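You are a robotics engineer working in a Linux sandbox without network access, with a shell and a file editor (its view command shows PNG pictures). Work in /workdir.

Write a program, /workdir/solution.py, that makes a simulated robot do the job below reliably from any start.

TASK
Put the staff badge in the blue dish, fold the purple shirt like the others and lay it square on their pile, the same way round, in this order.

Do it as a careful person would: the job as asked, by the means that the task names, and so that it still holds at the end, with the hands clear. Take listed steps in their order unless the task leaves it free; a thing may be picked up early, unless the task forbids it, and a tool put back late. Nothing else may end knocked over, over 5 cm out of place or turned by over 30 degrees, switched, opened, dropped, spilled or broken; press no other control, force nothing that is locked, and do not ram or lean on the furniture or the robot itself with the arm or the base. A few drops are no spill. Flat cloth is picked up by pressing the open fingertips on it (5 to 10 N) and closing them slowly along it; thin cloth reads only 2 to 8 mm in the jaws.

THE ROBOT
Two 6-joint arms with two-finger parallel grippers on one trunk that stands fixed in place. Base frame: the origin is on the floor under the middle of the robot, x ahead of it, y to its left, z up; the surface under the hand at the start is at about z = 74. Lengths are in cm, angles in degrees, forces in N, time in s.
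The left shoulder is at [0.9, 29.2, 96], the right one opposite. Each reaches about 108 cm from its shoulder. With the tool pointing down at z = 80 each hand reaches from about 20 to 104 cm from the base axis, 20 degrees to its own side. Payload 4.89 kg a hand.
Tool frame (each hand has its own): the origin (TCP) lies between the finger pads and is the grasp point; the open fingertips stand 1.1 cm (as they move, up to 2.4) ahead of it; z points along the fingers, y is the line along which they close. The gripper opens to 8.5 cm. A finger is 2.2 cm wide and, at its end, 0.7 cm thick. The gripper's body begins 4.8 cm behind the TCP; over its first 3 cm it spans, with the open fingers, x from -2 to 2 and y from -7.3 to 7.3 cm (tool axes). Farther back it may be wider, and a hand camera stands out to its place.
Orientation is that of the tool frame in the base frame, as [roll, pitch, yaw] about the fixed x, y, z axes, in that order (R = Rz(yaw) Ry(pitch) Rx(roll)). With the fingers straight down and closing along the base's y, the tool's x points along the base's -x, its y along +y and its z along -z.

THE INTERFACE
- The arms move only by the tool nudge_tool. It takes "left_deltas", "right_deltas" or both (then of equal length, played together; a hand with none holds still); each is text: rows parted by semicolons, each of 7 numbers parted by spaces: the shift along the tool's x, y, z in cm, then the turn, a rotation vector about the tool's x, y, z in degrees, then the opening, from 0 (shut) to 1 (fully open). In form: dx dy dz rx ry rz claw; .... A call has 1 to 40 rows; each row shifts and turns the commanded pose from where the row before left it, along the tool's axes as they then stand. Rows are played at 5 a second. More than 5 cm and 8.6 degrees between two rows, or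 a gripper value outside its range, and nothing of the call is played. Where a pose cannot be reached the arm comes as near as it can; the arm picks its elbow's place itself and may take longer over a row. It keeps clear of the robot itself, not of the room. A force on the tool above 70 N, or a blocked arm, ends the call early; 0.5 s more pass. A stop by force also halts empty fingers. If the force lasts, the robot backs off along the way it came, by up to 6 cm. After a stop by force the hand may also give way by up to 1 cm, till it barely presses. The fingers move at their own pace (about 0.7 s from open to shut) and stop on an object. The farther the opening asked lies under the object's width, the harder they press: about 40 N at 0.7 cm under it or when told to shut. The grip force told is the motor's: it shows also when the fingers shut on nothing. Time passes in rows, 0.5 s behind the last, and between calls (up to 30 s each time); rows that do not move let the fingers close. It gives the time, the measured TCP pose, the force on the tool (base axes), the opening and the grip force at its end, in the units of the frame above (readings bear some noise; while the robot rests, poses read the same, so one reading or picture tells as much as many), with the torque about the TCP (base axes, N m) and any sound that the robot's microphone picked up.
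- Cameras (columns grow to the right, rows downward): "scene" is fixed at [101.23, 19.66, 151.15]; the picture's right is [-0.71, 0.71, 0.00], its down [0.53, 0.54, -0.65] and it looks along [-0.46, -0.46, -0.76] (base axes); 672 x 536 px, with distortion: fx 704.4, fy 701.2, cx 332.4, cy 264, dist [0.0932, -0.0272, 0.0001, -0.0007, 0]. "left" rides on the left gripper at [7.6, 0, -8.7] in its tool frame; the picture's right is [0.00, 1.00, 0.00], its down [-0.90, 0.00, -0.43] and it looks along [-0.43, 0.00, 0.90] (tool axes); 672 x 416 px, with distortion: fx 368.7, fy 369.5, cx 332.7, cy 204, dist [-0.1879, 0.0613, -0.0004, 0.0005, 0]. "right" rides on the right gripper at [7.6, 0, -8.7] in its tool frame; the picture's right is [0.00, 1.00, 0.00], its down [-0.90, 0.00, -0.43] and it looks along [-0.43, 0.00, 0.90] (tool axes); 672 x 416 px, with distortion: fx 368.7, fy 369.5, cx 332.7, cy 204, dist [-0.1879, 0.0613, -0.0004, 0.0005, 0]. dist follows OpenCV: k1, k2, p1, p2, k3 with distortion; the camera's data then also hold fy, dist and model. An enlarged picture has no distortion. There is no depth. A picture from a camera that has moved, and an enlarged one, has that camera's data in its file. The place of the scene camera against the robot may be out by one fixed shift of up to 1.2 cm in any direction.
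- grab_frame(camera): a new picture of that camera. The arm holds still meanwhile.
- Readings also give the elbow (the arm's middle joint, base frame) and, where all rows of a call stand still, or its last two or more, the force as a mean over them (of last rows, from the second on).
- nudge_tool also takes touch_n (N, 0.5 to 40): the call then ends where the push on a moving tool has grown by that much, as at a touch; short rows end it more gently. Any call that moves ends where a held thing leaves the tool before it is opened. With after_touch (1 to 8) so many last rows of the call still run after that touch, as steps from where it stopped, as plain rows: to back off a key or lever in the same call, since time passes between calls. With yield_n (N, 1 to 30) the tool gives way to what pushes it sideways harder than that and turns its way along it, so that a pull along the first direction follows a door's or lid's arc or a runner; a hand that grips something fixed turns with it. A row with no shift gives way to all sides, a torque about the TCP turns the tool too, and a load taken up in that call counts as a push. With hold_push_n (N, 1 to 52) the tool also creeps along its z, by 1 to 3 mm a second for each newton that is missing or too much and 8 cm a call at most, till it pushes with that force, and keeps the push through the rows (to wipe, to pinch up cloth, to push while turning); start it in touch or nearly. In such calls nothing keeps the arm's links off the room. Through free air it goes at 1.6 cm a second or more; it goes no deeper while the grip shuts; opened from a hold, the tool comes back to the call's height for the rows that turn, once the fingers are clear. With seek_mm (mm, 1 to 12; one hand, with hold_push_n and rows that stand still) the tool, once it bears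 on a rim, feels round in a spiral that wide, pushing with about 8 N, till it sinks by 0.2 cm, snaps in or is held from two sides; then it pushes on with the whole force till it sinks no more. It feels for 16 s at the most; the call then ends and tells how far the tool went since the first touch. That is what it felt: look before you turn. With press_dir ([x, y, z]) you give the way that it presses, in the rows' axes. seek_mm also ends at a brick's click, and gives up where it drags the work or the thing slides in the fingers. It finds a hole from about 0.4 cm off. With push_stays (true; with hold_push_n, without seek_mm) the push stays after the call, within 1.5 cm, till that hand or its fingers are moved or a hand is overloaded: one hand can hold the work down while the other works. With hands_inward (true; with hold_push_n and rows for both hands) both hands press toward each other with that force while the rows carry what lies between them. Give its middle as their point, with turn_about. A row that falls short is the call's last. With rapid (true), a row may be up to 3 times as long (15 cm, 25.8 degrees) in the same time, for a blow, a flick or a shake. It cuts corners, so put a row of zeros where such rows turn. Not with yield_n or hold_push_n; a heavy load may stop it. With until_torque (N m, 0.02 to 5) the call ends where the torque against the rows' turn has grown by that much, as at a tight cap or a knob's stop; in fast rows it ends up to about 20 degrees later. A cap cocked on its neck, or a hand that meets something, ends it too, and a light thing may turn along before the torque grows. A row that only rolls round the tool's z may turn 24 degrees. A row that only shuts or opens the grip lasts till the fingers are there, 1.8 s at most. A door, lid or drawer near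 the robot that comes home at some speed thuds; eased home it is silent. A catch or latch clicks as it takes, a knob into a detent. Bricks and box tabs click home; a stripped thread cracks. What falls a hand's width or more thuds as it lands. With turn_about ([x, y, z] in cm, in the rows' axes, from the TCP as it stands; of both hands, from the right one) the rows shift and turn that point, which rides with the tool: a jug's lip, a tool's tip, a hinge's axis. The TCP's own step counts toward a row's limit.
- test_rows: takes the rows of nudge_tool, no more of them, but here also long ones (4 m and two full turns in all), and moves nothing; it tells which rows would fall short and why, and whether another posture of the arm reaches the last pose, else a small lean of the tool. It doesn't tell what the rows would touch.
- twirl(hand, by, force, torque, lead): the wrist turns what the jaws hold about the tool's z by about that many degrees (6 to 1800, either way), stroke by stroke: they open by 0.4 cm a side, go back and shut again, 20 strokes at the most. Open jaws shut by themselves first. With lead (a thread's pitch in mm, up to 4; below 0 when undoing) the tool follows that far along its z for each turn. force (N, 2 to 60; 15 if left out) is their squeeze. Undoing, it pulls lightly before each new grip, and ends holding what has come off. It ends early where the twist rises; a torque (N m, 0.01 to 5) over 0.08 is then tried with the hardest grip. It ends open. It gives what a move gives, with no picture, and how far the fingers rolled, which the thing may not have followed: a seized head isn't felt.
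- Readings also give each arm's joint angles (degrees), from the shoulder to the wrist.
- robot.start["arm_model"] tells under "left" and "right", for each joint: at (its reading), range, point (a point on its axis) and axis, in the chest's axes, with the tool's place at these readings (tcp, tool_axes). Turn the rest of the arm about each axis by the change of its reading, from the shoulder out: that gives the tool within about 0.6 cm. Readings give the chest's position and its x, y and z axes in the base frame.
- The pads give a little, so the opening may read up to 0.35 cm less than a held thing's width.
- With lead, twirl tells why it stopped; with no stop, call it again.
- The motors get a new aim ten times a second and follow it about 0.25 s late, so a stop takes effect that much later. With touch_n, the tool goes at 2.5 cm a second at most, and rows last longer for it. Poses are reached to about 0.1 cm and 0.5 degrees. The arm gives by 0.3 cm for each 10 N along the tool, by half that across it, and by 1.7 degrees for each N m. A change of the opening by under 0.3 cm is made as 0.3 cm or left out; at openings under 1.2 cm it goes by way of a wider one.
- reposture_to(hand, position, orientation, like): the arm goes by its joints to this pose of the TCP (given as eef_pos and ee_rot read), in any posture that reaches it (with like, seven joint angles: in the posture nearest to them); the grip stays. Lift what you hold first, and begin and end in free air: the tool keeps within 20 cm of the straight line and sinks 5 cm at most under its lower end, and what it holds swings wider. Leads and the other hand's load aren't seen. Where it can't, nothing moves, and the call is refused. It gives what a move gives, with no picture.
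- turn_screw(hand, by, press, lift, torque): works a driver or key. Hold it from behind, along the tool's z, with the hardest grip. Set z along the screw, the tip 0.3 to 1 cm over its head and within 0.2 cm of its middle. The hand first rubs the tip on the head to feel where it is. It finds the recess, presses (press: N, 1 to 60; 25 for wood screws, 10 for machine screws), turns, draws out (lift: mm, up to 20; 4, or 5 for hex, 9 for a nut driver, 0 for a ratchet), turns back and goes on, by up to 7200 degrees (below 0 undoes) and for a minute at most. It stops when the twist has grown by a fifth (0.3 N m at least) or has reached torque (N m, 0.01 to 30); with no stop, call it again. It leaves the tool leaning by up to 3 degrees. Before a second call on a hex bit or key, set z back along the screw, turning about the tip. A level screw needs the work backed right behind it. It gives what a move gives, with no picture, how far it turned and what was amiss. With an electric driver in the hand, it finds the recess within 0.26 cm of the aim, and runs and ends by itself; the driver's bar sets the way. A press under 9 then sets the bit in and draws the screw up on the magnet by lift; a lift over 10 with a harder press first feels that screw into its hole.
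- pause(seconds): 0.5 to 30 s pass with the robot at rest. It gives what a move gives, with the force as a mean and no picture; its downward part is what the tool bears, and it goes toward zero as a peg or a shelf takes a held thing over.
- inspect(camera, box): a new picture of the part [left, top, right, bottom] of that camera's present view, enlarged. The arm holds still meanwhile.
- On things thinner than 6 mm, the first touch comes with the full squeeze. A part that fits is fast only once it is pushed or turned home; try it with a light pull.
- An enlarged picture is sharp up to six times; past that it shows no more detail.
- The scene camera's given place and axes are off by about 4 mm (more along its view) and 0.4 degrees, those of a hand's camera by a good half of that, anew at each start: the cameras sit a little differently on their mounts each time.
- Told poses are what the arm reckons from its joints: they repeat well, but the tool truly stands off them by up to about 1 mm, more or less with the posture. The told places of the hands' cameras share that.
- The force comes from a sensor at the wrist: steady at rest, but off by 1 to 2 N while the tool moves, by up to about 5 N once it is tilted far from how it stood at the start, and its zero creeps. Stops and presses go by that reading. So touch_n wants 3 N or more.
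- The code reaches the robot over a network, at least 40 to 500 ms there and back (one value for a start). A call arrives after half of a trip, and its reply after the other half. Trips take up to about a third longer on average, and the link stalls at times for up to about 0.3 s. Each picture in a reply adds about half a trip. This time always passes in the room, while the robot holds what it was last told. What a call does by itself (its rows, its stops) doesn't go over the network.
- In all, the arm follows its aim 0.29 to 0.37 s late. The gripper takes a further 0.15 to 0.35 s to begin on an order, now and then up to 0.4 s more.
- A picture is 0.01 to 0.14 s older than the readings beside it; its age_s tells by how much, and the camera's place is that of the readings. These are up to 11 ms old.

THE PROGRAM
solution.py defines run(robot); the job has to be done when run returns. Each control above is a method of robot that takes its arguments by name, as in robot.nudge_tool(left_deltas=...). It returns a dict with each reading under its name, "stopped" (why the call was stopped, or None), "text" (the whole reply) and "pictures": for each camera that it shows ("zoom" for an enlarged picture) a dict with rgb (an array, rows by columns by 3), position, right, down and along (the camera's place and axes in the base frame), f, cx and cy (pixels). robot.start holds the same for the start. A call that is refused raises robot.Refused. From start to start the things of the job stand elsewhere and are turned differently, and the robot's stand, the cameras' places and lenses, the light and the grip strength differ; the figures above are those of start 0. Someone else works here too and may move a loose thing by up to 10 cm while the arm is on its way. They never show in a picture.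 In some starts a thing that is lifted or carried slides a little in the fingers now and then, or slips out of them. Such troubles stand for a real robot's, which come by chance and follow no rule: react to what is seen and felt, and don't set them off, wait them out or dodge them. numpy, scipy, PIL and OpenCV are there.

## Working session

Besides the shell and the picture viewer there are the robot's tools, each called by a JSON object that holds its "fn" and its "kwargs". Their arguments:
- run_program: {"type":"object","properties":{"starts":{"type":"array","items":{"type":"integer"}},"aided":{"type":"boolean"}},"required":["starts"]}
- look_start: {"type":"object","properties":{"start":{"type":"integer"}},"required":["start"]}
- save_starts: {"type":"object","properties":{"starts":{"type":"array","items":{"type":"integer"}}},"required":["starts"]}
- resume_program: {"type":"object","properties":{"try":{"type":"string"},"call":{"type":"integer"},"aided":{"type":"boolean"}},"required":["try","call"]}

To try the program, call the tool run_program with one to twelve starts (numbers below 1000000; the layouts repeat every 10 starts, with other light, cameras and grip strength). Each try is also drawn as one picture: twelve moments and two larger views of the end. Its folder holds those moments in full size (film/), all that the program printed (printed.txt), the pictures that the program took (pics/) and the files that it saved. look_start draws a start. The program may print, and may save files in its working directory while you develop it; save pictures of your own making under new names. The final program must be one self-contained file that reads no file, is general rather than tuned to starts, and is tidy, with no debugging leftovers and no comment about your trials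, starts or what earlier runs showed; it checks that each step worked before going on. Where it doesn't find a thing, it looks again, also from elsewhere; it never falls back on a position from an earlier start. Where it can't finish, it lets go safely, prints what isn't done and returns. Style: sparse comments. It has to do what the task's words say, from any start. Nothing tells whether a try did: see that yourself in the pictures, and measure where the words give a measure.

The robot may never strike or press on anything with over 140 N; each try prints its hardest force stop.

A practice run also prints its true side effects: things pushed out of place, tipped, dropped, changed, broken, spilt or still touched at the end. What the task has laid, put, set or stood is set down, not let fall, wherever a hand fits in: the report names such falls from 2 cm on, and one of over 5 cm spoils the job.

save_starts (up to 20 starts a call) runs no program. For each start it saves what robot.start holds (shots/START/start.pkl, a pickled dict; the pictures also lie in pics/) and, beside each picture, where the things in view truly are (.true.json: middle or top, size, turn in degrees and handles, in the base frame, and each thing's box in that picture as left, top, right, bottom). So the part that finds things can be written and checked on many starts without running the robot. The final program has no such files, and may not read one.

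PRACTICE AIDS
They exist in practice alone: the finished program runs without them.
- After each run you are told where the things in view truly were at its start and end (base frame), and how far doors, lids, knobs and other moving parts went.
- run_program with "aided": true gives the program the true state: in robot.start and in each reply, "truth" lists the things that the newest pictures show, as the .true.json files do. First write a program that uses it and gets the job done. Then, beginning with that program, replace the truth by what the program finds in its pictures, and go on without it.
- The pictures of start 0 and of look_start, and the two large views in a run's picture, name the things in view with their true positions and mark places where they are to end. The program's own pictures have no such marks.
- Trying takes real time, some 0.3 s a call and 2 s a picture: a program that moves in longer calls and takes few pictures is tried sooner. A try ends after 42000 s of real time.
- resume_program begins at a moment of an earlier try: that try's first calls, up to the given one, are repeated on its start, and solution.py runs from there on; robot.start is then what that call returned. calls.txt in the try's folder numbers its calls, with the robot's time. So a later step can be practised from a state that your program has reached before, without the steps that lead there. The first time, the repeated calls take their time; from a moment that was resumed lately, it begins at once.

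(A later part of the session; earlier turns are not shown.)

{"fn": "run_program", "kwargs": {"starts": [50,51,52,53,54,55,56,57,58,59,62,64], "aided": true}}

```text
start 50: the program ran to its end; ended at 221 s after 110 calls; force stops 0; side effects: none; picture: runs/021_start50/film.png
truly, at the start (base frame, cm): staff badge middle [69.8, -3.2, 74.8], turned -46.0 degrees; dish top [75.6, -47.1, 74.4], turned -110.0 degrees; purple work shirt middle [84.8, -19.8, 77.7], its own corners (two of the hem, then the upper outer ends) [[75.0, -23.8, 74.2], [84.3, -16.5, 74.3], [75.7, -8.5, 74.1], [80.0, -25.5, 74.1]], the middle of its top edge [95.5, -9.6, 74.2], 14% lying open
truly, at the end (base frame, cm): staff badge middle [75.7, -47.4, 75.2], turned -110.0 degrees; dish top [75.6, -47.1, 74.4], turned -110.0 degrees; purple work shirt middle [73.1, 31.7, 79.3], its own corners (two of the hem, then the upper outer ends) [[66.7, 28.3, 78.1], [76.3, 40.8, 78.5], [82.6, 40.3, 78.8], [79.1, 31.4, 78.0]], the middle of its top edge [96.6, 26.5, 78.1], 31% lying open; folded purple shirt middle [79.7, 28.9, 76.9], turned -89.0 degrees; folded purple shirt middle [81.5, 28.2, 74.9], turned -91.0 degrees; blue dish middle [75.6, -47.1, 75.2], turned -110.0 degrees; yellow tray middle [83.5, 55.5, 75.7], turned -90.0 degrees
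84.2 7.8 74.5) w0.32 F(-0.9 -1.2 4.4)
    true own ((56.4 8.3 75.4) (57.6 -36.7 73.9) (67.7 -34.5 74.2) (67.8 7.5 74.2)) neck (58.2 -15.7 65.3) top 78.2
#75 t150 r4337 side hang || l (63.2 -3.6 130.7) w0.44 F(-1.3 -1.2 -0.2) | r (75.6 -25.0 132.9) w0.32 F(-0.9 0.1 -0.9)
    true own ((62.6 -1.7 135.3) (58.8 -0.3 87.8) (63.2 -7.4 74.6) (67.5 -3.0 124.3)) neck (66.6 3.2 109.7) top 135.3
#79 t159 r4826 side laid || l (52.9 -9.5 77.4) w0.44 F(-0.8 -0.4 1.1) | r (65.1 -31.0 79.6) w0.32 F(-0.3 0.1 -0.3)
    true own ((51.9 -7.7 81.9) (62.8 2.5 74.2) (60.7 -9.4 74.1) (58.5 -7.5 75.6)) neck (66.6 6.1 76.9) top 81.9
mid (84.1 -5.8 74.0)
#83 t166 r5089 laid -12.8 (0.3 -0.3 -0.7 -0.7 -0.8 -0.4 -0.1) (35.0 36.2 36.6 35.3 34.0 28.3 16.7) || l (53.3 36.3 106.2) w8.52 F(-0.1 0.0 0.3) | r (77.5 -3.8 107.9) w8.52 F(-0.4 -0.2 -0.3)
    true own ((58.5 -10.3 59.6) (62.9 2.5 74.2) (60.8 -9.3 74.1) (57.4 -19.2 55.8)) neck (66.2 6.8 76.2) top 77.8
#87 t177 r5441 pressed || l (76.0 6.7 74.5) w5.28 F(-1.8 0.4 6.7) | r (87.8 -15.7 74.5) w5.20 F(-0.6 0.3 5.1)
#88 t178 r5646 crease || l (76.0 6.6 74.6) w0.68 F(-0.4 -0.6 11.4) | r (87.6 -15.8 74.7) w0.76 F(-3.1 -1.1 13.4)
    true own ((58.4 -9.5 61.0) (64.1 3.5 74.2) (61.6 -8.6 74.1) (57.0 -18.7 57.6)) neck (65.8 10.5 74.2) top 77.8
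#91 t183 r5931 lifted || l (65.5 0.0 110.7) w0.48 F(-0.6 -0.3 -1.0) | r (73.9 -23.3 110.6) w0.64 F(-0.1 0.2 -1.6)
    true own ((62.1 -10.9 75.3) (71.3 -9.6 85.2) (70.2 -4.5 86.9) (58.4 -9.5 70.0)) neck (63.8 7.3 101.5) top 113.6
#95 t191 r6357 swung || l (88.6 24.9 126.7) w0.48 F(-0.9 -0.9 -0.2) | r (63.8 24.3 126.6) w0.64 F(0.9 -2.1 0.6)
    true own ((68.2 21.6 86.2) (77.0 23.4 100.8) (83.3 21.9 103.1) (79.8 26.6 84.6)) neck (95.9 23.0 118.5) top 129.1
#100 t202 r7363 draped || l (88.7 17.7 79.3) w0.48 F(-0.2 0.2 -1.2) | r (64.1 17.2 79.2) w0.64 F(0.5 -2.8 2.9)
    true own ((66.7 28.3 78.1) (76.3 40.8 78.6) (82.6 40.2 79.0) (79.1 31.4 78.0)) neck (96.6 26.5 78.1) top 83.0
#105 t209 r7508 top ((76.5 30.8) 39.7 32.0 2.3 0.8) ((76.5 29.9) 40.8 28.9 -2.4 0.8) ((78.8 28.7) 35.4 27.3 1.5 0.9) || l (71.4 28.7 115.6) w8.52 F(0.2 -0.4 0.5) | r (58.0 -24.7 104.0) w8.52 F(0.0 -0.5 -0.4)
CHECK the shirt does not lie square on the pile
    true own ((66.7 28.3 78.1) (76.3 40.8 78.5) (82.6 40.3 78.8) (79.1 31.4 78.0)) neck (96.6 26.5 78.1) top 82.9
    final {'centre': [73.1, 31.7, 79.3], 'top_z': 82.9}
#110 t221 r7542 end || l (49.9 30.3 87.3) w8.52 F(-1.3 -1.4 -1.1) | r (57.9 -25.1 103.8) w8.52 F(-0.5 0.0 -0.3)

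start 51: the program ran to its end; ended at 222 s after 111 calls; force stops 0; side effects: none; picture: runs/021_start51/film.png
truly, at the start (base frame, cm): staff badge middle [70.0, 4.0, 74.8], turned -5.0 degrees; dish top [75.1, -51.5, 74.4], turned -85.0 degrees; purple work shirt middle [84.8, -19.8, 77.7], its own corners (two of the hem, then the upper outer ends) [[75.0, -23.8, 74.2], [84.3, -16.5, 74.3], [75.7, -8.5, 74.1], [80.0, -25.5, 74.1]], the middle of its top edge [95.5, -9.6, 74.2], 14% lying open; blue dish middle [75.1, -51.5, 75.2], turned -85.0 degrees; folded purple shirt middle [79.7, 28.9, 76.9], turned -89.0 degrees
truly, at the end (base frame, cm): staff badge middle [75.0, -51.4, 75.2], turned -85.0 degrees; dish top [75.1, -51.5, 74.4], turned -85.0 degrees; purple work shirt middle [77.2, 30.0, 79.1], its own corners (two of the hem, then the upper outer ends) [[87.5, 32.0, 78.1], [90.1, 28.9, 78.9], [85.9, 37.4, 79.0], [81.1, 26.2, 78.0]], the middle of its top edge [96.9, 30.5, 78.1], 29% lying open; folded purple shirt middle [79.7, 28.9, 76.9], turned -89.0 degrees; folded purple shirt middle [81.5, 28.2, 74.9], turned -91.0 degrees; blue dish middle [75.1, -51.5, 75.2], turned -85.0 degrees; yellow tray middle [83.5, 55.5, 75.7], turned -90.0 degrees
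2 t144 r3868 corner || l (59.4 4.9 74.5) w0.48 F(0.9 1.3 2.4) | r (83.9 8.1 74.5) w0.45 F(-0.1 -0.1 5.6)
    true own ((55.9 8.1 75.3) (58.1 -37.1 74.7) (67.3 -36.0 74.1) (60.0 10.0 75.1)) neck (57.7 -12.2 65.7) top 77.7
#76 t152 r4391 side hang || l (63.1 -3.6 131.4) w0.45 F(-0.2 0.3 -0.2) | r (75.4 -24.6 133.1) w0.38 F(-0.8 0.7 -0.5)
    true own ((62.4 -1.3 135.7) (60.5 0.0 88.0) (64.4 -4.0 77.0) (66.9 -2.6 133.0)) neck (66.2 3.4 113.4) top 135.7
#80 t160 r4861 side laid || l (52.5 -9.8 77.6) w0.45 F(0.2 0.2 1.2) | r (64.6 -31.0 79.5) w0.38 F(-0.2 0.7 -0.1)
    true own ((51.7 -7.6 81.9) (65.7 3.3 74.5) (62.4 -5.6 74.1) (55.6 -8.6 79.1)) neck (64.7 3.1 76.2) top 81.9
mid (84.0 -5.6 74.0)
#84 t168 r5143 laid -12.5 (0.2 -0.6 -0.9 -1.2 -1.1 -1.1 -1.1) (34.3 35.4 36.1 37.5 37.3 29.2 17.1) || l (53.4 36.4 105.9) w8.51 F(0.0 0.0 -0.1) | r (77.2 -3.8 108.0) w8.48 F(-0.1 0.4 -0.6)
    true own ((59.4 -10.1 58.5) (65.7 3.4 74.4) (62.3 -5.5 74.1) (58.0 -21.2 53.1)) neck (60.3 8.5 74.3) top 77.1
#88 t178 r5413 pressed || l (76.4 7.5 74.4) w4.32 F(-0.5 1.8 7.5) | r (87.9 -14.9 74.5) w4.29 F(-0.2 0.8 5.9)
#89 t180 r5550 crease || l (76.4 7.4 74.6) w0.45 F(-0.7 -0.7 11.3) | r (87.8 -15.0 74.7) w0.51 F(-2.6 -1.5 11.3)
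    true own ((58.9 -9.2 59.7) (66.6 4.0 74.5) (62.7 -4.7 74.1) (57.4 -20.3 54.6)) neck (61.9 9.6 74.2) top 77.0
#92 t184 r5840 lifted || l (65.8 0.8 110.6) w0.45 F(0.3 -0.3 -1.0) | r (74.2 -22.2 110.6) w0.48 F(0.0 0.4 -1.2)
    true own ((66.7 1.7 74.7) (65.9 2.6 99.5) (68.2 -1.4 90.4) (58.1 -9.3 65.4)) neck (63.0 7.9 98.5) top 112.5
#96 t192 r6338 swung || l (88.8 25.0 126.7) w0.45 F(-0.9 0.6 -1.1) | r (64.2 24.4 126.6) w0.38 F(0.3 -0.6 0.0)
    true own ((88.7 21.6 91.6) (91.1 23.8 116.3) (86.6 23.3 107.1) (81.8 27.3 80.4)) neck (96.6 27.3 115.2) top 129.0
#101 t202 r7321 draped || l (89.1 17.7 79.3) w0.45 F(-0.4 0.8 0.4) | r (64.4 17.1 79.3) w0.38 F(0.5 0.1 1.5)
    true own ((87.5 31.9 78.1) (90.1 28.8 78.9) (85.9 37.3 79.0) (81.1 26.2 78.0)) neck (96.8 30.4 78.1) top 81.6
#106 t209 r7462 top ((79.0 29.3) 38.9 28.7 1.5 0.9) ((79.0 29.5) 39.1 27.8 0.7 0.9) ((79.1 28.7) 35.2 27.3 1.4 0.9) || l (71.9 28.7 115.5) w8.51 F(0.0 0.1 0.2) | r (57.9 -24.5 104.0) w8.51 F(-0.3 0.6 0.2)
    true own ((87.5 32.0 78.1) (90.1 28.9 78.9) (85.9 37.4 79.0) (81.1 26.2 78.0)) neck (96.9 30.5 78.1) top 81.5
    final {'centre': [77.2, 30.0, 79.1], 'top_z': 81.5}
#111 t221 r7496 end || l (49.9 30.6 87.2) w8.51 F(-0.6 1.7 -0.2) | r (57.9 -25.1 104.0) w8.51 F(-0.2 0.0 0.4)

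start 52: the program ran to its end; ended at 221 s after 115 calls; force stops 0; side effects: none; picture: runs/021_start52/film.png
truly, at the start (base frame, cm): staff badge middle [76.8, -7.5, 74.8], turned -28.0 degrees; dish top [82.4, -46.5, 74.4], turned -69.0 degrees; purple work shirt middle [89.8, -24.8, 77.7], its own corners (two of the hem, then the upper outer ends) [[80.0, -28.8, 74.2], [89.3, -21.5, 74.3], [80.7, -13.5, 74.1], [85.0, -30.5, 74.1]], the middle of its top edge [100.5, -14.6, 74.2], 14% lying open; folded purple shirt middle [84.7, 23.9, 76.9], turned -89.0 degrees; folded purple shirt middle [86.5, 23.2, 74.9], turned -91.0 degrees
truly, at the end (base frame, cm): staff badge middle [82.3, -46.6, 75.2], turned -70.0 degrees; dish top [82.4, -46.5, 74.4], turned -69.0 degrees; purple work shirt middle [82.0, 25.1, 79.1], its own corners (two of the hem, then the upper outer ends) [[91.5, 29.3, 78.1], [96.2, 23.9, 79.3], [89.0, 34.0, 78.9], [86.3, 24.7, 78.0]], the middle of its top edge [101.8, 22.7, 78.3], 30% lying open; folded purple shirt middle [84.7, 23.9, 76.9], turned -89.0 degrees; folded purple shirt middle [86.5, 23.2, 74.9], turned -91.0 degrees; blue dish middle [82.4, -46.5, 75.2], turned -69.0 degrees; yellow tray middle [88.5, 50.5, 75.7], turned -90.0 degrees
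 74.5) w0.43 F(0.0 0.1 1.8) | r (89.0 5.2 74.5) w0.41 F(-1.4 -1.9 2.6)
    true own ((60.7 6.2 75.8) (63.4 -39.5 72.9) (75.0 -34.9 74.2) (63.7 8.7 77.0)) neck (62.5 -16.7 65.5) top 78.6
#80 t154 r4703 side hang || l (68.2 -8.4 132.3) w0.43 F(-1.5 -1.1 -1.6) | r (80.4 -29.3 132.5) w0.41 F(-1.2 0.1 -1.5)
    true own ((66.7 -5.7 136.0) (64.5 -5.9 87.6) (69.6 -12.5 75.7) (71.8 -7.1 136.3)) neck (69.0 -0.4 111.1) top 136.3
#84 t162 r5194 side laid || l (57.4 -14.6 78.4) w0.43 F(-0.8 -0.8 -0.6) | r (69.3 -35.5 78.8) w0.41 F(-0.2 -0.1 -0.3)
    true own ((56.0 -11.9 82.1) (71.0 -2.0 74.2) (70.0 -13.7 74.2) (61.1 -13.2 82.4)) neck (72.2 0.0 75.5) top 82.4
mid (89.0 -10.3 74.0)
#88 t169 r5490 laid -14.3 (0.4 -0.7 -1.4 -1.6 -1.7 -1.7 -1.6) (35.8 36.9 38.0 38.1 37.8 32.7 20.6) || l (58.4 31.6 106.2) w8.53 F(0.1 -0.7 -0.4) | r (80.7 -8.3 108.1) w8.53 F(-1.5 -0.1 -0.1)
    true own ((64.4 -14.0 60.1) (71.0 -2.0 74.2) (69.9 -13.7 74.3) (62.9 -24.4 55.2)) neck (68.7 4.7 74.2) top 77.7
#92 t179 r5895 pressed || l (82.5 1.3 74.4) w5.24 F(0.1 0.0 5.3) | r (93.2 -21.6 74.7) w5.24 F(-0.1 -0.2 4.3)
#93 t182 r6058 crease || l (82.4 1.1 74.7) w0.80 F(-1.6 -2.5 12.7) | r (93.2 -21.6 74.7) w0.76 F(-0.6 -0.6 6.9)
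    true own ((63.8 -13.0 61.5) (72.3 -1.2 74.2) (70.0 -13.4 74.2) (62.1 -23.5 56.8)) neck (70.5 5.5 74.2) top 77.3
#96 t186 r6299 lifted || l (71.4 -5.7 110.7) w0.69 F(0.2 -0.3 -1.0) | r (79.8 -28.8 110.8) w0.76 F(-0.4 -0.1 -0.8)
    true own ((74.2 -4.8 76.2) (71.0 -3.1 99.3) (73.5 -9.8 88.8) (62.9 -15.5 69.1)) neck (69.8 2.3 101.2) top 113.2
#100 t193 r6915 swung || l (93.4 20.1 127.0) w0.69 F(-1.7 -0.1 -0.1) | r (68.7 19.4 126.9) w0.71 F(-0.8 0.8 -0.6)
    true own ((94.1 18.1 93.1) (96.6 18.9 116.4) (90.0 18.3 105.8) (86.8 21.6 83.9)) neck (99.9 22.3 119.1) top 130.2
#105 t203 r7647 draped || l (93.7 13.0 79.7) w0.69 F(0.1 1.9 1.7) | r (69.0 12.3 79.6) w0.71 F(-2.4 2.9 0.9)
    true own ((91.5 29.2 78.1) (96.1 23.8 79.3) (89.0 34.0 78.9) (86.4 24.7 78.0)) neck (101.7 22.7 78.7) top 82.5
#110 t210 r7792 top ((82.9 24.9) 38.1 29.3 1.9 0.9) ((82.9 25.1) 38.5 28.4 0.9 0.9) ((83.8 23.9) 35.4 27.2 1.4 0.9) || l (76.2 23.9 115.5) w8.53 F(0.5 0.0 -0.4) | r (63.0 -26.9 103.9) w8.53 F(-0.2 0.0 -0.3)
    true own ((91.5 29.3 78.1) (96.2 23.9 79.3) (89.0 34.0 78.9) (86.3 24.7 78.0)) neck (101.8 22.7 78.3) top 81.6
    final {'centre': [82.0, 25.1, 79.1], 'top_z': 81.6}
#115 t221 r7817 end || l (54.7 25.5 87.7) w8.53 F(-0.1 0.6 0.7) | r (58.0 -25.0 103.9) w8.53 F(-0.3 -0.1 -0.4)

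start 53: the program ran to its end; ended at 280 s after 120 calls; force stops 0; side effects: none; picture: runs/021_start53/film.png
truly, at the start (base frame, cm): staff badge middle [76.8, -11.8, 74.8], turned -6.0 degrees; dish top [90.5, -54.2, 74.4], turned -88.0 degrees; purple work shirt middle [89.8, -34.8, 77.7], its own corners (two of the hem, then the upper outer ends) [[80.0, -38.8, 74.2], [89.3, -31.5, 74.3], [80.7, -23.5, 74.1], [85.0, -40.5, 74.1]], the middle of its top edge [100.5, -24.6, 74.2], 14% lying open; folded purple shirt middle [84.7, 13.9, 76.9], turned -89.0 degrees
truly, at the end (base frame, cm): staff badge middle [90.8, -54.4, 75.2], turned -87.0 degrees; dish top [90.5, -54.2, 74.4], turned -88.0 degrees; purple work shirt middle [78.6, 16.8, 79.6], its own corners (two of the hem, then the upper outer ends) [[80.1, 15.1, 78.1], [70.2, 21.7, 78.4], [87.8, 24.9, 78.5], [86.2, 17.7, 78.0]], the middle of its top edge [95.1, 10.0, 79.8], 29% lying open; folded purple shirt middle [84.7, 13.9, 76.9], turned -89.0 degrees; folded purple shirt middle [86.5, 13.2, 74.9], turned -91.0 degrees; yellow tray middle [88.5, 40.5, 75.7], turned -90.0 degrees
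.43 F(0.1 -1.0 8.2)
    true own ((61.5 -3.5 75.0) (62.5 -48.4 69.3) (73.4 -47.6 74.2) (67.9 -0.4 74.9)) neck (63.0 -26.3 66.2) top 77.6
#85 t197 r5987 side hang || l (68.0 -18.4 132.8) w0.43 F(-0.1 -0.6 -2.8) | r (80.1 -39.1 132.5) w0.28 F(0.0 0.3 -0.3)
    true own ((67.3 -16.5 136.2) (68.2 -11.5 88.3) (70.5 -21.4 75.2) (73.2 -17.6 123.2)) neck (73.3 -12.9 111.6) top 136.5
#89 t207 r6602 side laid || l (57.3 -24.6 78.6) w0.43 F(0.2 -0.7 -2.2) | r (69.1 -45.3 78.5) w0.28 F(0.9 0.3 0.3)
    true own ((56.6 -22.8 82.0) (71.4 -8.8 74.1) (69.3 -22.2 74.1) (66.2 -21.4 75.3)) neck (74.5 -12.7 76.8) top 82.3
mid (88.9 -20.2 74.0)
#93 t215 r7025 laid -12.9 (0.4 -0.5 -1.3 -1.6 -1.5 -1.1 1.5) (30.2 32.8 33.3 32.9 32.7 30.9 18.8) || l (58.3 21.7 106.0) w8.53 F(-0.2 -0.1 -0.4) | r (82.2 -18.3 108.1) w8.49 F(0.0 -0.2 0.1)
    true own ((62.8 -22.2 58.4) (71.4 -8.8 74.1) (69.3 -22.2 74.1) (65.4 -22.5 75.9)) neck (74.4 -12.7 76.7) top 80.9
#97 t229 r7502 pressed || l (81.2 -7.6 74.6) w5.24 F(-2.0 0.0 8.6) | r (92.5 -30.3 74.6) w5.27 F(0.0 0.0 8.9)
#98 t232 r7690 crease || l (81.3 -7.7 74.6) w0.68 F(1.7 0.1 12.6) | r (92.5 -30.4 74.8) w0.65 F(-1.0 -1.6 16.6)
    true own ((62.3 -21.9 60.2) (71.9 -8.2 74.2) (70.0 -21.7 74.1) (67.3 -22.0 76.2)) neck (76.7 -11.2 76.1) top 78.8
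#101 t238 r7868 lifted || l (70.5 -14.5 110.7) w0.65 F(0.3 -0.3 -1.5) | r (79.0 -37.7 110.7) w0.59 F(-0.1 -0.3 -0.4)
    true own ((68.0 -22.3 75.1) (80.5 -33.4 82.1) (76.6 -20.1 88.6) (64.4 -26.0 74.0)) neck (67.9 -15.4 105.2) top 113.7
#105 t246 r8118 swung || l (94.4 9.7 126.8) w0.53 F(-1.1 -0.8 -2.5) | r (69.6 9.1 126.7) w0.59 F(1.6 -1.7 -1.4)
    true own ((80.3 12.1 84.4) (71.8 7.2 97.4) (88.6 8.4 105.4) (86.7 12.2 86.5)) neck (94.1 13.2 123.0) top 130.4
#110 t258 r8516 draped || l (94.5 3.0 79.7) w0.53 F(-1.3 2.2 1.8) | r (69.7 2.4 79.5) w0.59 F(0.7 -1.7 0.3)
    true own ((80.1 15.1 78.1) (70.2 21.7 78.4) (87.8 24.9 78.6) (86.2 17.7 78.0)) neck (94.4 9.6 79.8) top 84.0
#115 t266 r8662 top ((81.3 15.5) 37.6 30.5 1.3 0.8) ((81.2 15.3) 39.0 28.6 -3.8 0.8) ((84.3 13.9) 34.8 26.9 1.3 0.9) || l (75.1 13.9 115.8) w8.53 F(0.0 -0.2 -0.1) | r (62.9 -36.8 104.0) w8.53 F(0.3 0.4 0.5)
CHECK the shirt does not lie square on the pile
    true own ((80.1 15.1 78.1) (70.2 21.7 78.4) (87.8 24.9 78.5) (86.2 17.7 78.0)) neck (95.1 10.0 79.8) top 84.0
    final {'centre': [78.6, 16.8, 79.6], 'top_z': 84.0}
#120 t279 r8693 end || l (55.2 15.5 87.6) w8.53 F(-1.3 0.3 -0.8) | r (57.9 -25.1 103.9) w8.53 F(0.2 0.0 0.4)

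start 54: the program ran to its end; ended at 222 s after 110 calls; force stops 0; side effects: none; picture: runs/021_start54/film.png
truly, at the start (base frame, cm): staff badge middle [66.2, -13.0, 74.8], turned -9.0 degrees; dish top [85.0, -55.2, 74.4], turned -58.0 degrees; purple work shirt middle [84.8, -29.8, 77.7], its own corners (two of the hem, then the upper outer ends) [[75.0, -33.8, 74.2], [84.3, -26.5, 74.3], [75.7, -18.5, 74.1], [80.0, -35.5, 74.1]], the middle of its top edge [95.5, -19.6, 74.2], 14% lying open; blue dish middle [85.0, -55.2, 75.2], turned -58.0 degrees; folded purple shirt middle [79.7, 18.9, 76.9], turned -89.0 degrees
truly, at the end (base frame, cm): staff badge middle [85.1, -55.4, 75.2], turned -58.0 degrees; dish top [85.0, -55.2, 74.4], turned -58.0 degrees; purple work shirt middle [77.4, 19.1, 79.0], its own corners (two of the hem, then the upper outer ends) [[87.2, 24.6, 78.1], [89.7, 18.4, 78.6], [85.7, 27.7, 79.0], [81.5, 17.8, 78.2]], the middle of its top edge [97.2, 16.6, 78.1], 30% lying open; folded purple shirt middle [79.7, 18.9, 76.9], turned -89.0 degrees; folded purple shirt middle [81.5, 18.2, 74.9], turned -91.0 degrees; yellow tray middle [83.5, 45.5, 75.7], turned -90.0 degrees
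 74.5) w0.48 F(-2.1 0.9 0.2) | r (84.3 -1.7 74.5) w0.36 F(-0.3 -0.3 6.9)
    true own ((55.7 -1.1 75.3) (60.3 -45.5 75.3) (68.0 -45.2 74.1) (60.1 -0.3 74.9)) neck (56.8 -22.3 65.7) top 78.4
#75 t153 r4495 side hang || l (63.5 -14.0 131.3) w0.48 F(-1.9 1.9 -1.5) | r (75.7 -35.1 132.6) w0.32 F(-0.7 0.7 -1.6)
    true own ((62.8 -11.3 135.4) (60.0 -12.7 87.2) (63.9 -16.6 76.0) (65.3 -14.6 133.8)) neck (63.0 -5.7 112.0) top 135.4
#79 t162 r4991 side laid || l (52.9 -20.0 78.0) w0.48 F(-1.8 2.2 -1.0) | r (65.0 -41.1 79.2) w0.32 F(-0.1 0.8 -0.6)
    true own ((52.2 -17.3 82.1) (65.8 -9.3 74.8) (63.0 -17.4 74.1) (54.6 -20.4 80.5)) neck (64.8 -4.2 76.1) top 82.1
mid (84.2 -16.1 74.1)
#83 t168 r5292 laid -13.5 (0.4 -0.4 -0.8 -0.9 -0.9 -0.8 -0.7) (35.5 36.2 37.7 37.9 37.3 30.4 18.2) || l (53.4 26.1 106.1) w8.48 F(0.5 -0.3 0.0) | r (77.4 -14.2 108.0) w8.52 F(0.4 0.3 -0.7)
    true own ((60.3 -20.2 59.9) (65.8 -9.2 74.8) (62.9 -17.4 74.1) (57.4 -31.5 55.6)) neck (62.5 -1.6 74.2) top 77.7
#87 t178 r5611 pressed || l (76.6 -4.2 74.5) w5.28 F(0.9 0.9 4.6) | r (88.1 -26.7 74.5) w5.36 F(-1.2 0.6 4.0)
#88 t180 r5766 crease || l (76.5 -4.4 74.7) w0.64 F(-1.7 -1.9 13.1) | r (88.0 -26.8 74.6) w0.96 F(-2.1 -0.8 10.6)
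    true own ((59.9 -19.2 61.4) (67.0 -8.4 74.7) (63.5 -16.8 74.1) (56.8 -30.5 57.1)) neck (64.2 -0.6 74.2) top 77.9
#91 t185 r6032 lifted || l (65.9 -11.0 110.7) w0.64 F(0.7 0.2 -0.8) | r (74.4 -34.3 110.8) w0.72 F(-0.1 0.8 -0.9)
    true own ((66.5 -10.7 77.0) (65.4 -10.1 99.2) (67.3 -14.4 90.2) (58.1 -20.2 68.8)) neck (64.9 -3.3 101.1) top 113.6
#95 t192 r6500 swung || l (88.7 14.7 126.9) w0.60 F(-2.2 0.1 -1.8) | r (64.1 14.2 127.0) w0.72 F(0.9 0.6 0.9)
    true own ((88.6 8.2 94.7) (90.4 13.3 116.0) (86.3 12.3 106.6) (83.1 13.7 84.0)) neck (96.6 13.4 119.2) top 130.7
#100 t203 r7506 draped || l (88.8 7.3 79.5) w0.60 F(0.4 1.9 2.6) | r (64.3 6.8 79.5) w0.72 F(0.6 2.1 2.7)
    true own ((87.2 24.6 78.1) (89.7 18.4 78.7) (85.7 27.7 79.0) (81.5 17.8 78.2)) neck (97.1 16.6 78.1) top 82.3
#105 t210 r7658 top ((79.5 19.1) 38.1 30.7 1.0 0.9) ((79.4 18.6) 38.6 29.3 -0.3 0.9) ((79.2 18.4) 35.6 27.4 1.1 0.9) || l (71.7 18.4 115.6) w8.52 F(0.6 -0.4 -0.3) | r (58.2 -33.7 104.1) w8.52 F(0.1 0.1 -0.3)
    true own ((87.2 24.6 78.1) (89.7 18.4 78.6) (85.7 27.7 79.0) (81.5 17.8 78.2)) neck (97.2 16.6 78.1) top 81.8
    final {'centre': [77.4, 19.1, 79.0], 'top_z': 81.8}
#110 t222 r7697 end || l (50.2 20.0 87.3) w8.52 F(-2.7 0.8 1.2) | r (57.9 -25.1 103.8) w8.52 F(0.1 0.5 -0.3)

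start 55: the program ran to its end; ended at 224 s after 111 calls; force stops 0; side effects: none; picture: runs/021_start55/film.png
truly, at the start (base frame, cm): staff badge middle [69.8, -4.0, 74.8], turned -6.0 degrees; dish top [84.7, -45.4, 74.4], turned -66.0 degrees; purple work shirt middle [84.8, -19.8, 77.7], its own corners (two of the hem, then the upper outer ends) [[75.0, -23.8, 74.2], [84.3, -16.5, 74.3], [75.7, -8.5, 74.1], [80.0, -25.5, 74.1]], the middle of its top edge [95.5, -9.6, 74.2], 14% lying open; blue dish middle [84.7, -45.4, 75.2], turned -66.0 degrees
truly, at the end (base frame, cm): staff badge middle [84.9, -45.3, 75.2], turned -65.0 degrees; dish top [84.7, -45.4, 74.4], turned -66.0 degrees; purple work shirt middle [73.3, 32.1, 79.2], its own corners (two of the hem, then the upper outer ends) [[73.3, 28.6, 78.1], [69.6, 37.3, 79.6], [83.6, 38.6, 78.7], [78.8, 29.8, 78.0]], the middle of its top edge [96.2, 29.8, 78.2], 30% lying open; folded purple shirt middle [79.7, 28.9, 76.9], turned -89.0 degrees; folded purple shirt middle [81.5, 28.2, 74.9], turned -91.0 degrees; yellow tray middle [83.5, 55.5, 75.7], turned -90.0 degrees
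) | r (84.5 9.9 74.5) w0.51 F(-1.0 -0.7 3.4)
    true own ((57.9 8.0 75.0) (58.6 -35.1 74.7) (69.5 -36.7 74.1) (69.5 10.4 74.1)) neck (57.9 -11.7 65.8) top 77.7
#76 t154 r4358 side hang || l (63.4 -3.5 132.4) w0.41 F(-1.1 -3.6 -1.9) | r (75.7 -24.8 134.0) w0.48 F(0.4 1.4 -0.9)
    true own ((63.0 -2.5 134.0) (60.7 -2.0 87.4) (65.6 -8.7 76.9) (72.1 -7.1 120.2)) neck (67.3 2.1 112.2) top 135.9
#80 t162 r4844 side laid || l (51.7 -10.2 77.8) w0.41 F(-0.3 -3.1 -1.3) | r (64.0 -31.7 79.5) w0.48 F(-0.2 0.2 -0.3)
    true own ((51.3 -9.2 79.4) (63.9 0.5 74.2) (64.0 -10.1 74.1) (66.4 -10.1 76.2)) neck (63.0 6.4 75.5) top 81.6
mid (84.2 -5.8 74.0)
#84 t169 r5091 laid -14.4 (0.9 -0.1 -0.5 -0.7 -0.7 -0.4 -0.0) (34.6 35.0 36.7 36.3 36.1 30.4 18.3) || l (53.3 36.6 106.2) w8.53 F(-0.4 -0.8 0.1) | r (77.5 -3.8 108.0) w8.53 F(-0.7 -0.1 0.2)
    true own ((58.2 -8.8 59.2) (63.9 0.4 74.2) (63.9 -10.2 74.1) (65.6 -10.6 76.6)) neck (62.6 7.1 74.4) top 78.0
#88 t180 r5384 pressed || l (77.2 5.6 74.4) w4.28 F(-0.6 0.6 7.5) | r (88.5 -17.1 74.4) w4.25 F(0.0 0.5 5.8)
#89 t182 r5591 crease || l (77.2 5.6 74.5) w0.37 F(0.3 0.1 9.9) | r (88.6 -17.2 74.6) w0.75 F(-1.8 -0.1 9.9)
    true own ((57.6 -8.1 60.4) (64.7 1.0 74.2) (64.3 -9.6 74.1) (66.9 -10.0 76.5)) neck (64.1 7.6 74.6) top 78.1
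#92 t187 r5894 lifted || l (66.5 -1.1 110.6) w0.31 F(0.2 -0.5 -0.6) | r (75.0 -24.5 110.6) w0.61 F(-0.3 1.2 -1.0)
    true own ((66.8 -6.3 74.5) (78.5 -16.6 84.1) (70.9 -5.3 89.2) (61.6 -15.1 74.1)) neck (63.5 5.2 98.8) top 112.6
#96 t194 r6199 swung || l (89.0 25.2 126.9) w0.31 F(-0.9 -1.8 -1.2) | r (64.1 24.6 127.0) w0.51 F(0.7 0.7 -1.0)
    true own ((73.6 25.5 83.9) (69.4 20.1 99.9) (84.0 23.1 105.8) (78.6 26.7 82.5)) neck (94.7 27.2 115.7) top 129.2
#101 t205 r7108 draped || l (89.1 17.7 79.5) w0.31 F(1.1 0.1 -0.2) | r (64.3 17.2 79.5) w0.51 F(-0.1 1.6 0.3)
    true own ((73.3 28.6 78.1) (69.6 37.3 79.5) (83.6 38.5 78.7) (78.8 29.8 78.0)) neck (96.1 29.8 78.3) top 83.3
#106 t212 r7332 top ((76.9 30.0) 41.0 29.2 0.0 0.9) ((76.8 30.2) 41.7 28.8 -3.1 0.9) ((79.1 28.9) 35.4 27.4 1.4 0.9) || l (71.7 28.9 115.6) w8.53 F(0.2 0.0 0.3) | r (58.0 -23.5 104.1) w8.47 F(-0.6 0.4 -0.4)
CHECK the shirt does not lie square on the pile
    true own ((73.3 28.6 78.1) (69.6 37.3 79.6) (83.6 38.6 78.7) (78.8 29.8 78.0)) neck (96.2 29.8 78.2) top 83.3
    final {'centre': [73.3, 32.1, 79.2], 'top_z': 83.3}
#111 t224 r7366 end || l (50.1 30.4 87.5) w8.53 F(0.8 -3.6 -2.3) | r (57.8 -25.1 103.9) w8.47 F(0.0 0.6 -0.2)

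start 56: the program ran to its end; ended at 221 s after 110 calls; force stops 0; side effects: none; picture: runs/021_start56/film.png
truly, at the start (base frame, cm): staff badge middle [75.8, -9.6, 74.8], turned -33.0 degrees; dish top [77.6, -58.3, 74.4], turned -86.0 degrees; purple work shirt middle [84.8, -29.8, 77.7], its own corners (two of the hem, then the upper outer ends) [[75.0, -33.8, 74.2], [84.3, -26.5, 74.3], [75.7, -18.5, 74.1], [80.0, -35.5, 74.1]], the middle of its top edge [95.5, -19.6, 74.2], 14% lying open; folded purple shirt middle [79.7, 18.9, 76.9], turned -89.0 degrees; folded purple shirt middle [81.5, 18.2, 74.9], turned -91.0 degrees
truly, at the end (base frame, cm): staff badge middle [78.0, -58.4, 75.2], turned -86.0 degrees; dish top [77.6, -58.3, 74.4], turned -86.0 degrees; purple work shirt middle [74.2, 21.3, 79.5], its own corners (two of the hem, then the upper outer ends) [[77.8, 18.6, 78.7], [65.9, 28.3, 78.9], [82.3, 28.6, 78.9], [81.9, 18.6, 78.0]], the middle of its top edge [97.1, 16.9, 78.1], 30% lying open; folded purple shirt middle [79.7, 18.9, 76.9], turned -89.0 degrees; folded purple shirt middle [81.5, 18.2, 74.9], turned -91.0 degrees; yellow tray middle [83.5, 45.5, 75.7], turned -90.0 degrees
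9 74.5) w0.31 F(-0.6 -0.3 8.5)
    true own ((56.6 -3.2 75.4) (57.8 -46.4 73.0) (70.3 -44.4 74.1) (64.2 0.7 75.2)) neck (58.5 -23.9 65.3) top 78.8
#75 t150 r4296 side hang || l (63.3 -13.6 132.8) w0.39 F(2.2 -0.8 3.0) | r (75.2 -34.1 132.0) w0.31 F(-0.7 0.4 -0.5)
    true own ((62.1 -11.4 134.3) (62.0 -9.4 87.8) (66.6 -20.2 75.5) (66.9 -13.7 121.6)) neck (68.4 -9.3 110.6) top 135.0
#79 t159 r4795 side laid || l (52.5 -19.7 79.0) w0.39 F(2.6 -0.4 3.6) | r (64.3 -40.4 78.2) w0.29 F(-0.3 0.7 -0.2)
    true own ((51.3 -17.5 80.4) (67.8 -5.9 74.1) (65.9 -20.9 74.1) (62.2 -16.4 75.0)) neck (69.6 -6.8 76.4) top 81.2
mid (84.0 -15.3 74.0)
#83 t165 r5035 laid -15.8 (0.5 -1.2 -2.2 -2.7 -2.7 -2.7 -2.4) (34.7 35.2 34.9 33.7 33.1 33.5 23.0) || l (53.5 26.6 106.1) w8.53 F(0.3 -0.5 0.9) | r (77.3 -13.3 107.9) w8.53 F(-0.1 0.2 0.0)
    true own ((58.8 -17.0 59.6) (67.9 -5.9 74.1) (65.9 -20.8 74.1) (62.1 -16.8 75.5)) neck (68.6 -5.8 77.1) top 79.0
#87 t176 r5388 pressed || l (79.1 -4.3 74.5) w5.20 F(-1.3 0.2 7.0) | r (88.8 -27.9 74.5) w5.25 F(-0.8 0.2 4.6)
#88 t178 r5606 crease || l (79.2 -4.4 74.6) w0.36 F(0.4 0.7 10.9) | r (88.8 -27.9 74.6) w0.83 F(0.2 0.1 9.9)
    true own ((58.1 -16.6 61.4) (69.1 -5.4 74.1) (66.9 -20.4 74.1) (64.0 -16.2 75.8)) neck (69.0 -2.8 77.4) top 77.9
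#91 t183 r5913 lifted || l (67.5 -11.4 110.5) w0.36 F(-0.6 -0.2 -1.1) | r (76.2 -34.9 110.6) w0.73 F(-0.2 0.4 -0.8)
    true own ((68.0 -15.6 75.3) (77.3 -30.2 84.7) (73.0 -17.3 89.3) (61.5 -22.5 74.1)) neck (63.7 -5.2 101.3) top 113.3
#95 t190 r6254 swung || l (89.3 14.9 127.2) w0.36 F(0.2 0.2 1.5) | r (64.4 14.4 127.2) w0.73 F(0.9 0.6 -1.0)
    true own ((78.4 12.8 85.1) (67.3 10.0 101.0) (83.2 12.1 106.5) (82.4 14.2 83.8)) neck (94.6 18.2 119.0) top 130.2
#100 t201 r7317 draped || l (89.4 7.9 79.9) w0.36 F(-0.3 0.4 -1.0) | r (64.5 7.3 80.0) w0.73 F(1.3 1.9 0.2)
    true own ((77.8 18.6 78.7) (65.9 28.3 78.9) (82.3 28.5 78.9) (81.9 18.6 78.0)) neck (97.1 16.9 78.1) top 83.1
#105 t208 r7476 top ((77.6 19.5) 40.5 29.0 1.5 0.9) ((77.5 19.9) 41.8 28.6 -3.5 0.9) ((79.3 18.8) 35.2 27.2 1.1 0.9) || l (71.8 18.8 115.5) w8.53 F(-0.9 -0.7 -0.6) | r (58.1 -34.5 104.0) w8.53 F(0.1 0.4 0.4)
CHECK the shirt does not lie square on the pile
    true own ((77.8 18.6 78.7) (65.9 28.3 78.9) (82.3 28.6 78.9) (81.9 18.6 78.0)) neck (97.1 16.9 78.1) top 83.1
    final {'centre': [74.2, 21.3, 79.5], 'top_z': 83.1}
#110 t221 r7511 end || l (50.0 20.5 87.9) w8.53 F(3.0 2.0 1.7) | r (58.0 -25.0 104.0) w8.53 F(0.0 0.3 0.1)

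start 57: the program ran to its end; ended at 219 s after 111 calls; force stops 0; side effects: none; picture: runs/021_start57/film.png
truly, at the start (base frame, cm): staff badge middle [72.7, -4.9, 74.8], turned -2.0 degrees; dish top [90.7, -51.1, 74.4], turned -86.0 degrees; purple work shirt middle [89.8, -24.8, 77.7], its own corners (two of the hem, then the upper outer ends) [[80.0, -28.8, 74.2], [89.3, -21.5, 74.3], [80.7, -13.5, 74.1], [85.0, -30.5, 74.1]], the middle of its top edge [100.5, -14.6, 74.2], 14% lying open
truly, at the end (base frame, cm): staff badge middle [90.4, -51.5, 75.2], turned -86.0 degrees; dish top [90.7, -51.1, 74.4], turned -86.0 degrees; purple work shirt middle [76.7, 27.6, 77.8], its own corners (two of the hem, then the upper outer ends) [[65.9, 32.4, 61.4], [68.4, 30.6, 78.1], [90.7, 36.0, 78.6], [87.0, 23.9, 78.0]], the middle of its top edge [101.0, 22.7, 78.1], 31% lying open; folded purple shirt middle [84.7, 23.9, 76.9], turned -89.0 degrees; folded purple shirt middle [86.5, 23.2, 74.9], turned -91.0 degrees
2.9 74.6) w0.23 F(-1.7 -1.9 5.2)
    true own ((61.1 3.3 75.1) (62.2 -41.8 74.0) (73.4 -42.3 74.1) (64.9 4.5 75.3)) neck (63.0 -19.4 65.1) top 77.2
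#76 t150 r4288 side hang || l (68.3 -8.6 131.3) w0.43 F(1.2 1.6 -1.3) | r (80.6 -30.0 132.9) w0.23 F(-1.8 0.4 -1.1)
    true own ((67.2 -6.7 135.6) (65.5 -4.0 87.2) (68.8 -10.2 74.8) (70.9 -8.6 133.6)) neck (70.0 -0.4 110.8) top 135.6
#80 t160 r4894 side laid || l (57.6 -14.7 77.7) w0.43 F(1.3 2.0 -0.6) | r (69.9 -36.2 79.4) w0.23 F(-0.2 0.0 0.3)
    true own ((56.5 -12.8 82.0) (69.1 -0.9 74.8) (67.2 -11.7 74.1) (60.1 -14.6 80.1)) neck (71.8 -0.8 76.9) top 82.0
mid (89.2 -10.8 74.0)
#84 t167 r5162 laid -11.8 (-0.2 -0.7 -0.7 -0.6 -0.5 -0.5 -0.6) (34.2 35.3 36.4 36.3 35.8 28.2 16.4) || l (58.5 31.4 105.9) w8.48 F(-0.4 -0.9 0.0) | r (80.9 -8.8 108.1) w8.51 F(-0.1 -0.2 0.2)
    true own ((65.0 -15.5 59.3) (69.2 -0.9 74.8) (67.2 -11.7 74.1) (62.4 -25.7 56.2)) neck (67.8 4.5 74.2) top 78.2
#88 t178 r5555 pressed || l (80.8 2.7 74.4) w4.32 F(-0.7 1.7 6.3) | r (93.1 -19.4 74.8) w4.19 F(-0.2 -0.4 3.0)
#89 t180 r5673 crease || l (80.8 2.7 74.6) w0.40 F(0.8 1.7 9.1) | r (93.1 -19.3 74.8) w0.40 F(0.4 -0.1 3.5)
    true own ((64.7 -14.6 60.3) (70.1 -0.3 74.5) (67.1 -11.7 74.1) (61.7 -24.8 57.2)) neck (69.5 5.2 74.2) top 77.0
#92 t184 r5917 lifted || l (70.5 -3.7 110.6) w0.36 F(-0.3 -1.1 -0.6) | r (78.9 -26.9 110.6) w0.36 F(0.0 -0.1 -0.6)
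    true own ((76.1 -6.1 75.7) (70.6 -3.5 97.6) (72.7 -6.4 87.3) (62.5 -13.5 68.6)) neck (68.9 2.9 100.9) top 112.5
#96 t190 r6204 swung || l (93.7 20.1 127.1) w0.36 F(0.1 0.6 -1.2) | r (68.9 19.3 127.2) w0.36 F(-1.1 -1.2 2.0)
    true own ((67.1 19.1 82.9) (69.6 13.4 94.1) (91.9 18.2 104.2) (87.3 20.4 83.6)) neck (101.2 19.1 118.5) top 129.6
#101 t200 r7040 draped || l (93.9 12.9 79.7) w0.36 F(0.1 0.0 0.5) | r (69.1 12.1 79.7) w0.36 F(-1.5 -0.8 4.7)
    true own ((65.8 32.4 61.5) (68.4 30.6 78.1) (90.7 36.0 78.6) (87.0 23.9 78.0)) neck (101.0 22.7 78.1) top 83.3
#106 t208 r7233 top ((82.5 25.8) 41.9 30.7 -0.6 0.8) ((82.4 24.8) 42.7 27.8 -3.4 0.8) ((83.8 23.8) 35.2 27.3 1.5 0.9) || l (76.5 23.9 115.5) w8.48 F(0.5 0.1 -0.9) | r (62.9 -29.6 104.0) w8.48 F(0.1 -0.1 -0.5)
CHECK the shirt does not lie square on the pile
    true own ((65.9 32.4 61.4) (68.4 30.6 78.1) (90.7 36.0 78.6) (87.0 23.9 78.0)) neck (101.0 22.7 78.1) top 83.3
    final {'centre': [76.7, 27.6, 77.8], 'top_z': 83.3}
#111 t219 r7271 end || l (54.6 25.5 87.7) w8.48 F(0.2 1.1 -0.6) | r (58.0 -25.1 104.0) w8.48 F(-0.3 0.0 0.0)

start 58: the program ran to its end; ended at 206 s after 89 calls; force stops 0; side effects: ws tee is still touched; picture: runs/021_start58/film.png
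truly, at the start (base frame, cm): staff badge middle [68.3, -11.7, 74.8], turned -20.0 degrees; dish top [80.0, -58.9, 74.4], turned -119.0 degrees; purple work shirt middle [84.8, -29.8, 77.7], its own corners (two of the hem, then the upper outer ends) [[75.0, -33.8, 74.2], [84.3, -26.5, 74.3], [75.7, -18.5, 74.1], [80.0, -35.5, 74.1]], the middle of its top edge [95.5, -19.6, 74.2], 14% lying open
truly, at the end (base frame, cm): staff badge middle [79.6, -59.2, 75.2], turned -119.0 degrees; dish top [80.0, -58.9, 74.4], turned -119.0 degrees; purple work shirt middle [76.6, -26.8, 75.8], its own corners (two of the hem, then the upper outer ends) [[57.7, -16.6, 61.1], [69.8, 1.3, 74.2], [67.8, -33.3, 74.1], [86.3, -37.7, 74.1]], the middle of its top edge [79.3, -32.3, 76.8], 31% lying open; folded purple shirt middle [81.5, 18.2, 74.9], turned -91.0 degrees; folded purple shirt middle [79.7, 18.9, 76.9], turned -89.0 degrees; blue dish middle [80.0, -58.9, 75.2], turned -119.0 degrees
3.6 131.9) w0.26 F(-0.4 4.2 0.8)
#59 t137 r3896 hem laid || l (57.2 -4.8 75.9) w0.26 F(1.8 -1.5 2.7) | r (57.2 -43.6 75.9) w0.26 F(0.8 3.3 0.8)
    true own ((55.3 -2.3 75.0) (56.7 -45.6 74.9) (70.4 -42.8 74.1) (71.0 -2.4 74.1)) neck (58.0 -23.6 64.5) top 78.5
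    WARN #60 right row 5/6 m -4.0 (48.7 -43.6 81.8) (-39.7 56.1 160.6 264.6 58.5 -115.7) spare 67.6 right -64.5
    SHORT #61 left (48.7 -4.9 81.9) (51.5 -4.8 79.9)
    SHORT #61 right (48.7 -43.6 81.8) (52.7 -43.6 78.9)
#63 t142 r4092 overhangs (10.6 10.8 10.8 8.8 7.3 5.3 5.1 3.6 -12.0) (-3.2 4.6) || l (44.0 -8.6 91.3) w8.51 F(1.4 -0.7 1.6) | r (54.6 -43.6 77.6) w2.97 F(0.8 3.2 0.9)
#66 t148 r4109 rim 24.0 25.8 || l (43.9 7.3 91.3) w8.51 F(1.3 -1.8 1.5) | r (65.1 -14.3 106.1) w8.51 F(-0.4 -0.2 0.0)
#69 t161 r4425 pressed || l (59.4 -3.3 74.5) w0.26 F(2.9 -1.2 4.8) | r (83.4 -1.2 74.2) w3.93 F(-0.6 -0.3 4.2)
#70 t163 r4548 corner || l (59.4 -3.3 74.5) w0.26 F(3.0 -1.2 4.5) | r (83.4 -1.2 74.3) w0.20 F(-1.7 -0.4 7.4)
    true own ((56.3 -1.3 75.5) (58.4 -45.9 71.6) (70.4 -42.8 74.1) (70.8 -2.4 74.1)) neck (57.8 -23.5 64.4) top 78.5
#74 t172 r4945 side hang || l (63.2 -13.3 132.9) w0.23 F(2.0 -2.3 1.5) | r (74.9 -33.9 133.5) w0.20 F(-0.7 1.3 -0.9)
    true own ((62.2 -11.2 136.1) (59.2 -5.5 89.6) (68.5 -32.8 74.1) (72.9 -41.1 107.7)) neck (75.3 -37.7 89.2) top 136.3
#78 t183 r5621 side laid || l (52.0 -19.8 78.3) w0.23 F(1.8 -1.4 1.8) | r (63.7 -40.4 78.9) w0.20 F(0.3 0.3 0.5)
    true own ((51.0 -17.8 81.6) (68.1 0.6 74.2) (67.8 -33.4 74.1) (86.3 -37.7 74.1)) neck (79.1 -32.5 76.6) top 82.5
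mid (83.9 -15.0 74.0)
#82 t191 r5874 laid -21.1 (-0.6 -2.3 1.3 0.3 -0.8 -1.5 -1.8) (41.3 41.8 42.5 43.1 42.8 38.8 26.6) || l (53.6 26.7 106.0) w8.51 F(0.4 0.5 0.2) | r (77.3 -13.0 108.0) w8.51 F(-0.8 -0.3 0.0)
    true own ((57.6 -18.5 59.8) (68.1 0.6 74.2) (67.9 -33.3 74.1) (86.3 -37.7 74.1)) neck (79.3 -32.4 76.7) top 82.3
#86 t203 r6182 pressed || l (80.2 -9.5 74.4) w5.28 F(-1.4 0.7 4.7) | r (92.6 -31.7 74.4) w5.21 F(0.6 0.9 3.4)
#87 t205 r6332 crease || l (80.2 -9.7 74.3) w0.33 F(-0.9 -0.7 6.9) | r (92.5 -31.7 74.0) w0.00 F(-1.3 0.5 1.8)
    true own ((57.7 -16.6 61.1) (69.8 1.3 74.2) (67.8 -33.3 74.1) (86.3 -37.7 74.1)) neck (79.3 -32.3 76.8) top 81.7
TROUBLE the crease could not be taken
    true own ((57.7 -16.6 61.1) (69.8 1.3 74.2) (67.8 -33.3 74.1) (86.3 -37.7 74.1)) neck (79.3 -32.3 76.8) top 81.7
#89 t205 r6383 end || l (80.2 -9.7 74.3) w0.33 F(-0.9 -0.7 6.9) | r (92.5 -31.7 74.0) w0.00 F(-1.3 0.5 1.8)

start 59: the program ran to its end; ended at 215 s after 111 calls; force stops 0; side effects: none; picture: runs/021_start59/film.png
truly, at the start (base frame, cm): staff badge middle [71.5, -3.0, 74.8], turned 7.0 degrees; dish top [85.1, -52.9, 74.4], turned -81.0 degrees; purple work shirt middle [84.8, -29.8, 77.7], its own corners (two of the hem, then the upper outer ends) [[75.0, -33.8, 74.2], [84.3, -26.5, 74.3], [75.7, -18.5, 74.1], [80.0, -35.5, 74.1]], the middle of its top edge [95.5, -19.6, 74.2], 14% lying open
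truly, at the end (base frame, cm): staff badge middle [85.3, -52.8, 75.2], turned -82.0 degrees; dish top [85.1, -52.9, 74.4], turned -81.0 degrees; purple work shirt middle [76.9, 20.4, 79.2], its own corners (two of the hem, then the upper outer ends) [[87.0, 20.4, 78.1], [89.8, 21.6, 78.1], [82.3, 29.1, 79.1], [82.5, 20.0, 78.0]], the middle of its top edge [96.4, 16.1, 78.1], 28% lying open; folded purple shirt middle [79.7, 18.9, 76.9], turned -89.0 degrees; folded purple shirt middle [81.5, 18.2, 74.9], turned -91.0 degrees
 74.5) w0.35 F(-0.9 0.2 3.4) | r (83.7 -0.8 74.4) w0.33 F(-0.7 -1.8 8.2)
    true own ((56.0 -1.5 75.6) (58.6 -46.0 73.7) (68.7 -43.6 74.1) (67.7 2.8 76.0)) neck (57.9 -21.8 65.0) top 78.6
#76 t148 r4295 side hang || l (63.3 -13.9 133.8) w0.33 F(1.8 -4.0 -0.5) | r (75.2 -34.6 132.9) w0.33 F(-0.1 0.4 -1.8)
    true own ((61.7 -11.0 135.0) (60.1 -10.0 87.5) (65.4 -20.6 75.1) (69.8 -14.1 121.0)) neck (63.1 -6.8 110.6) top 135.2
#80 t157 r4781 side laid || l (51.4 -20.6 78.9) w0.33 F(2.0 -4.3 0.3) | r (63.4 -41.4 78.2) w0.33 F(-0.1 0.9 0.0)
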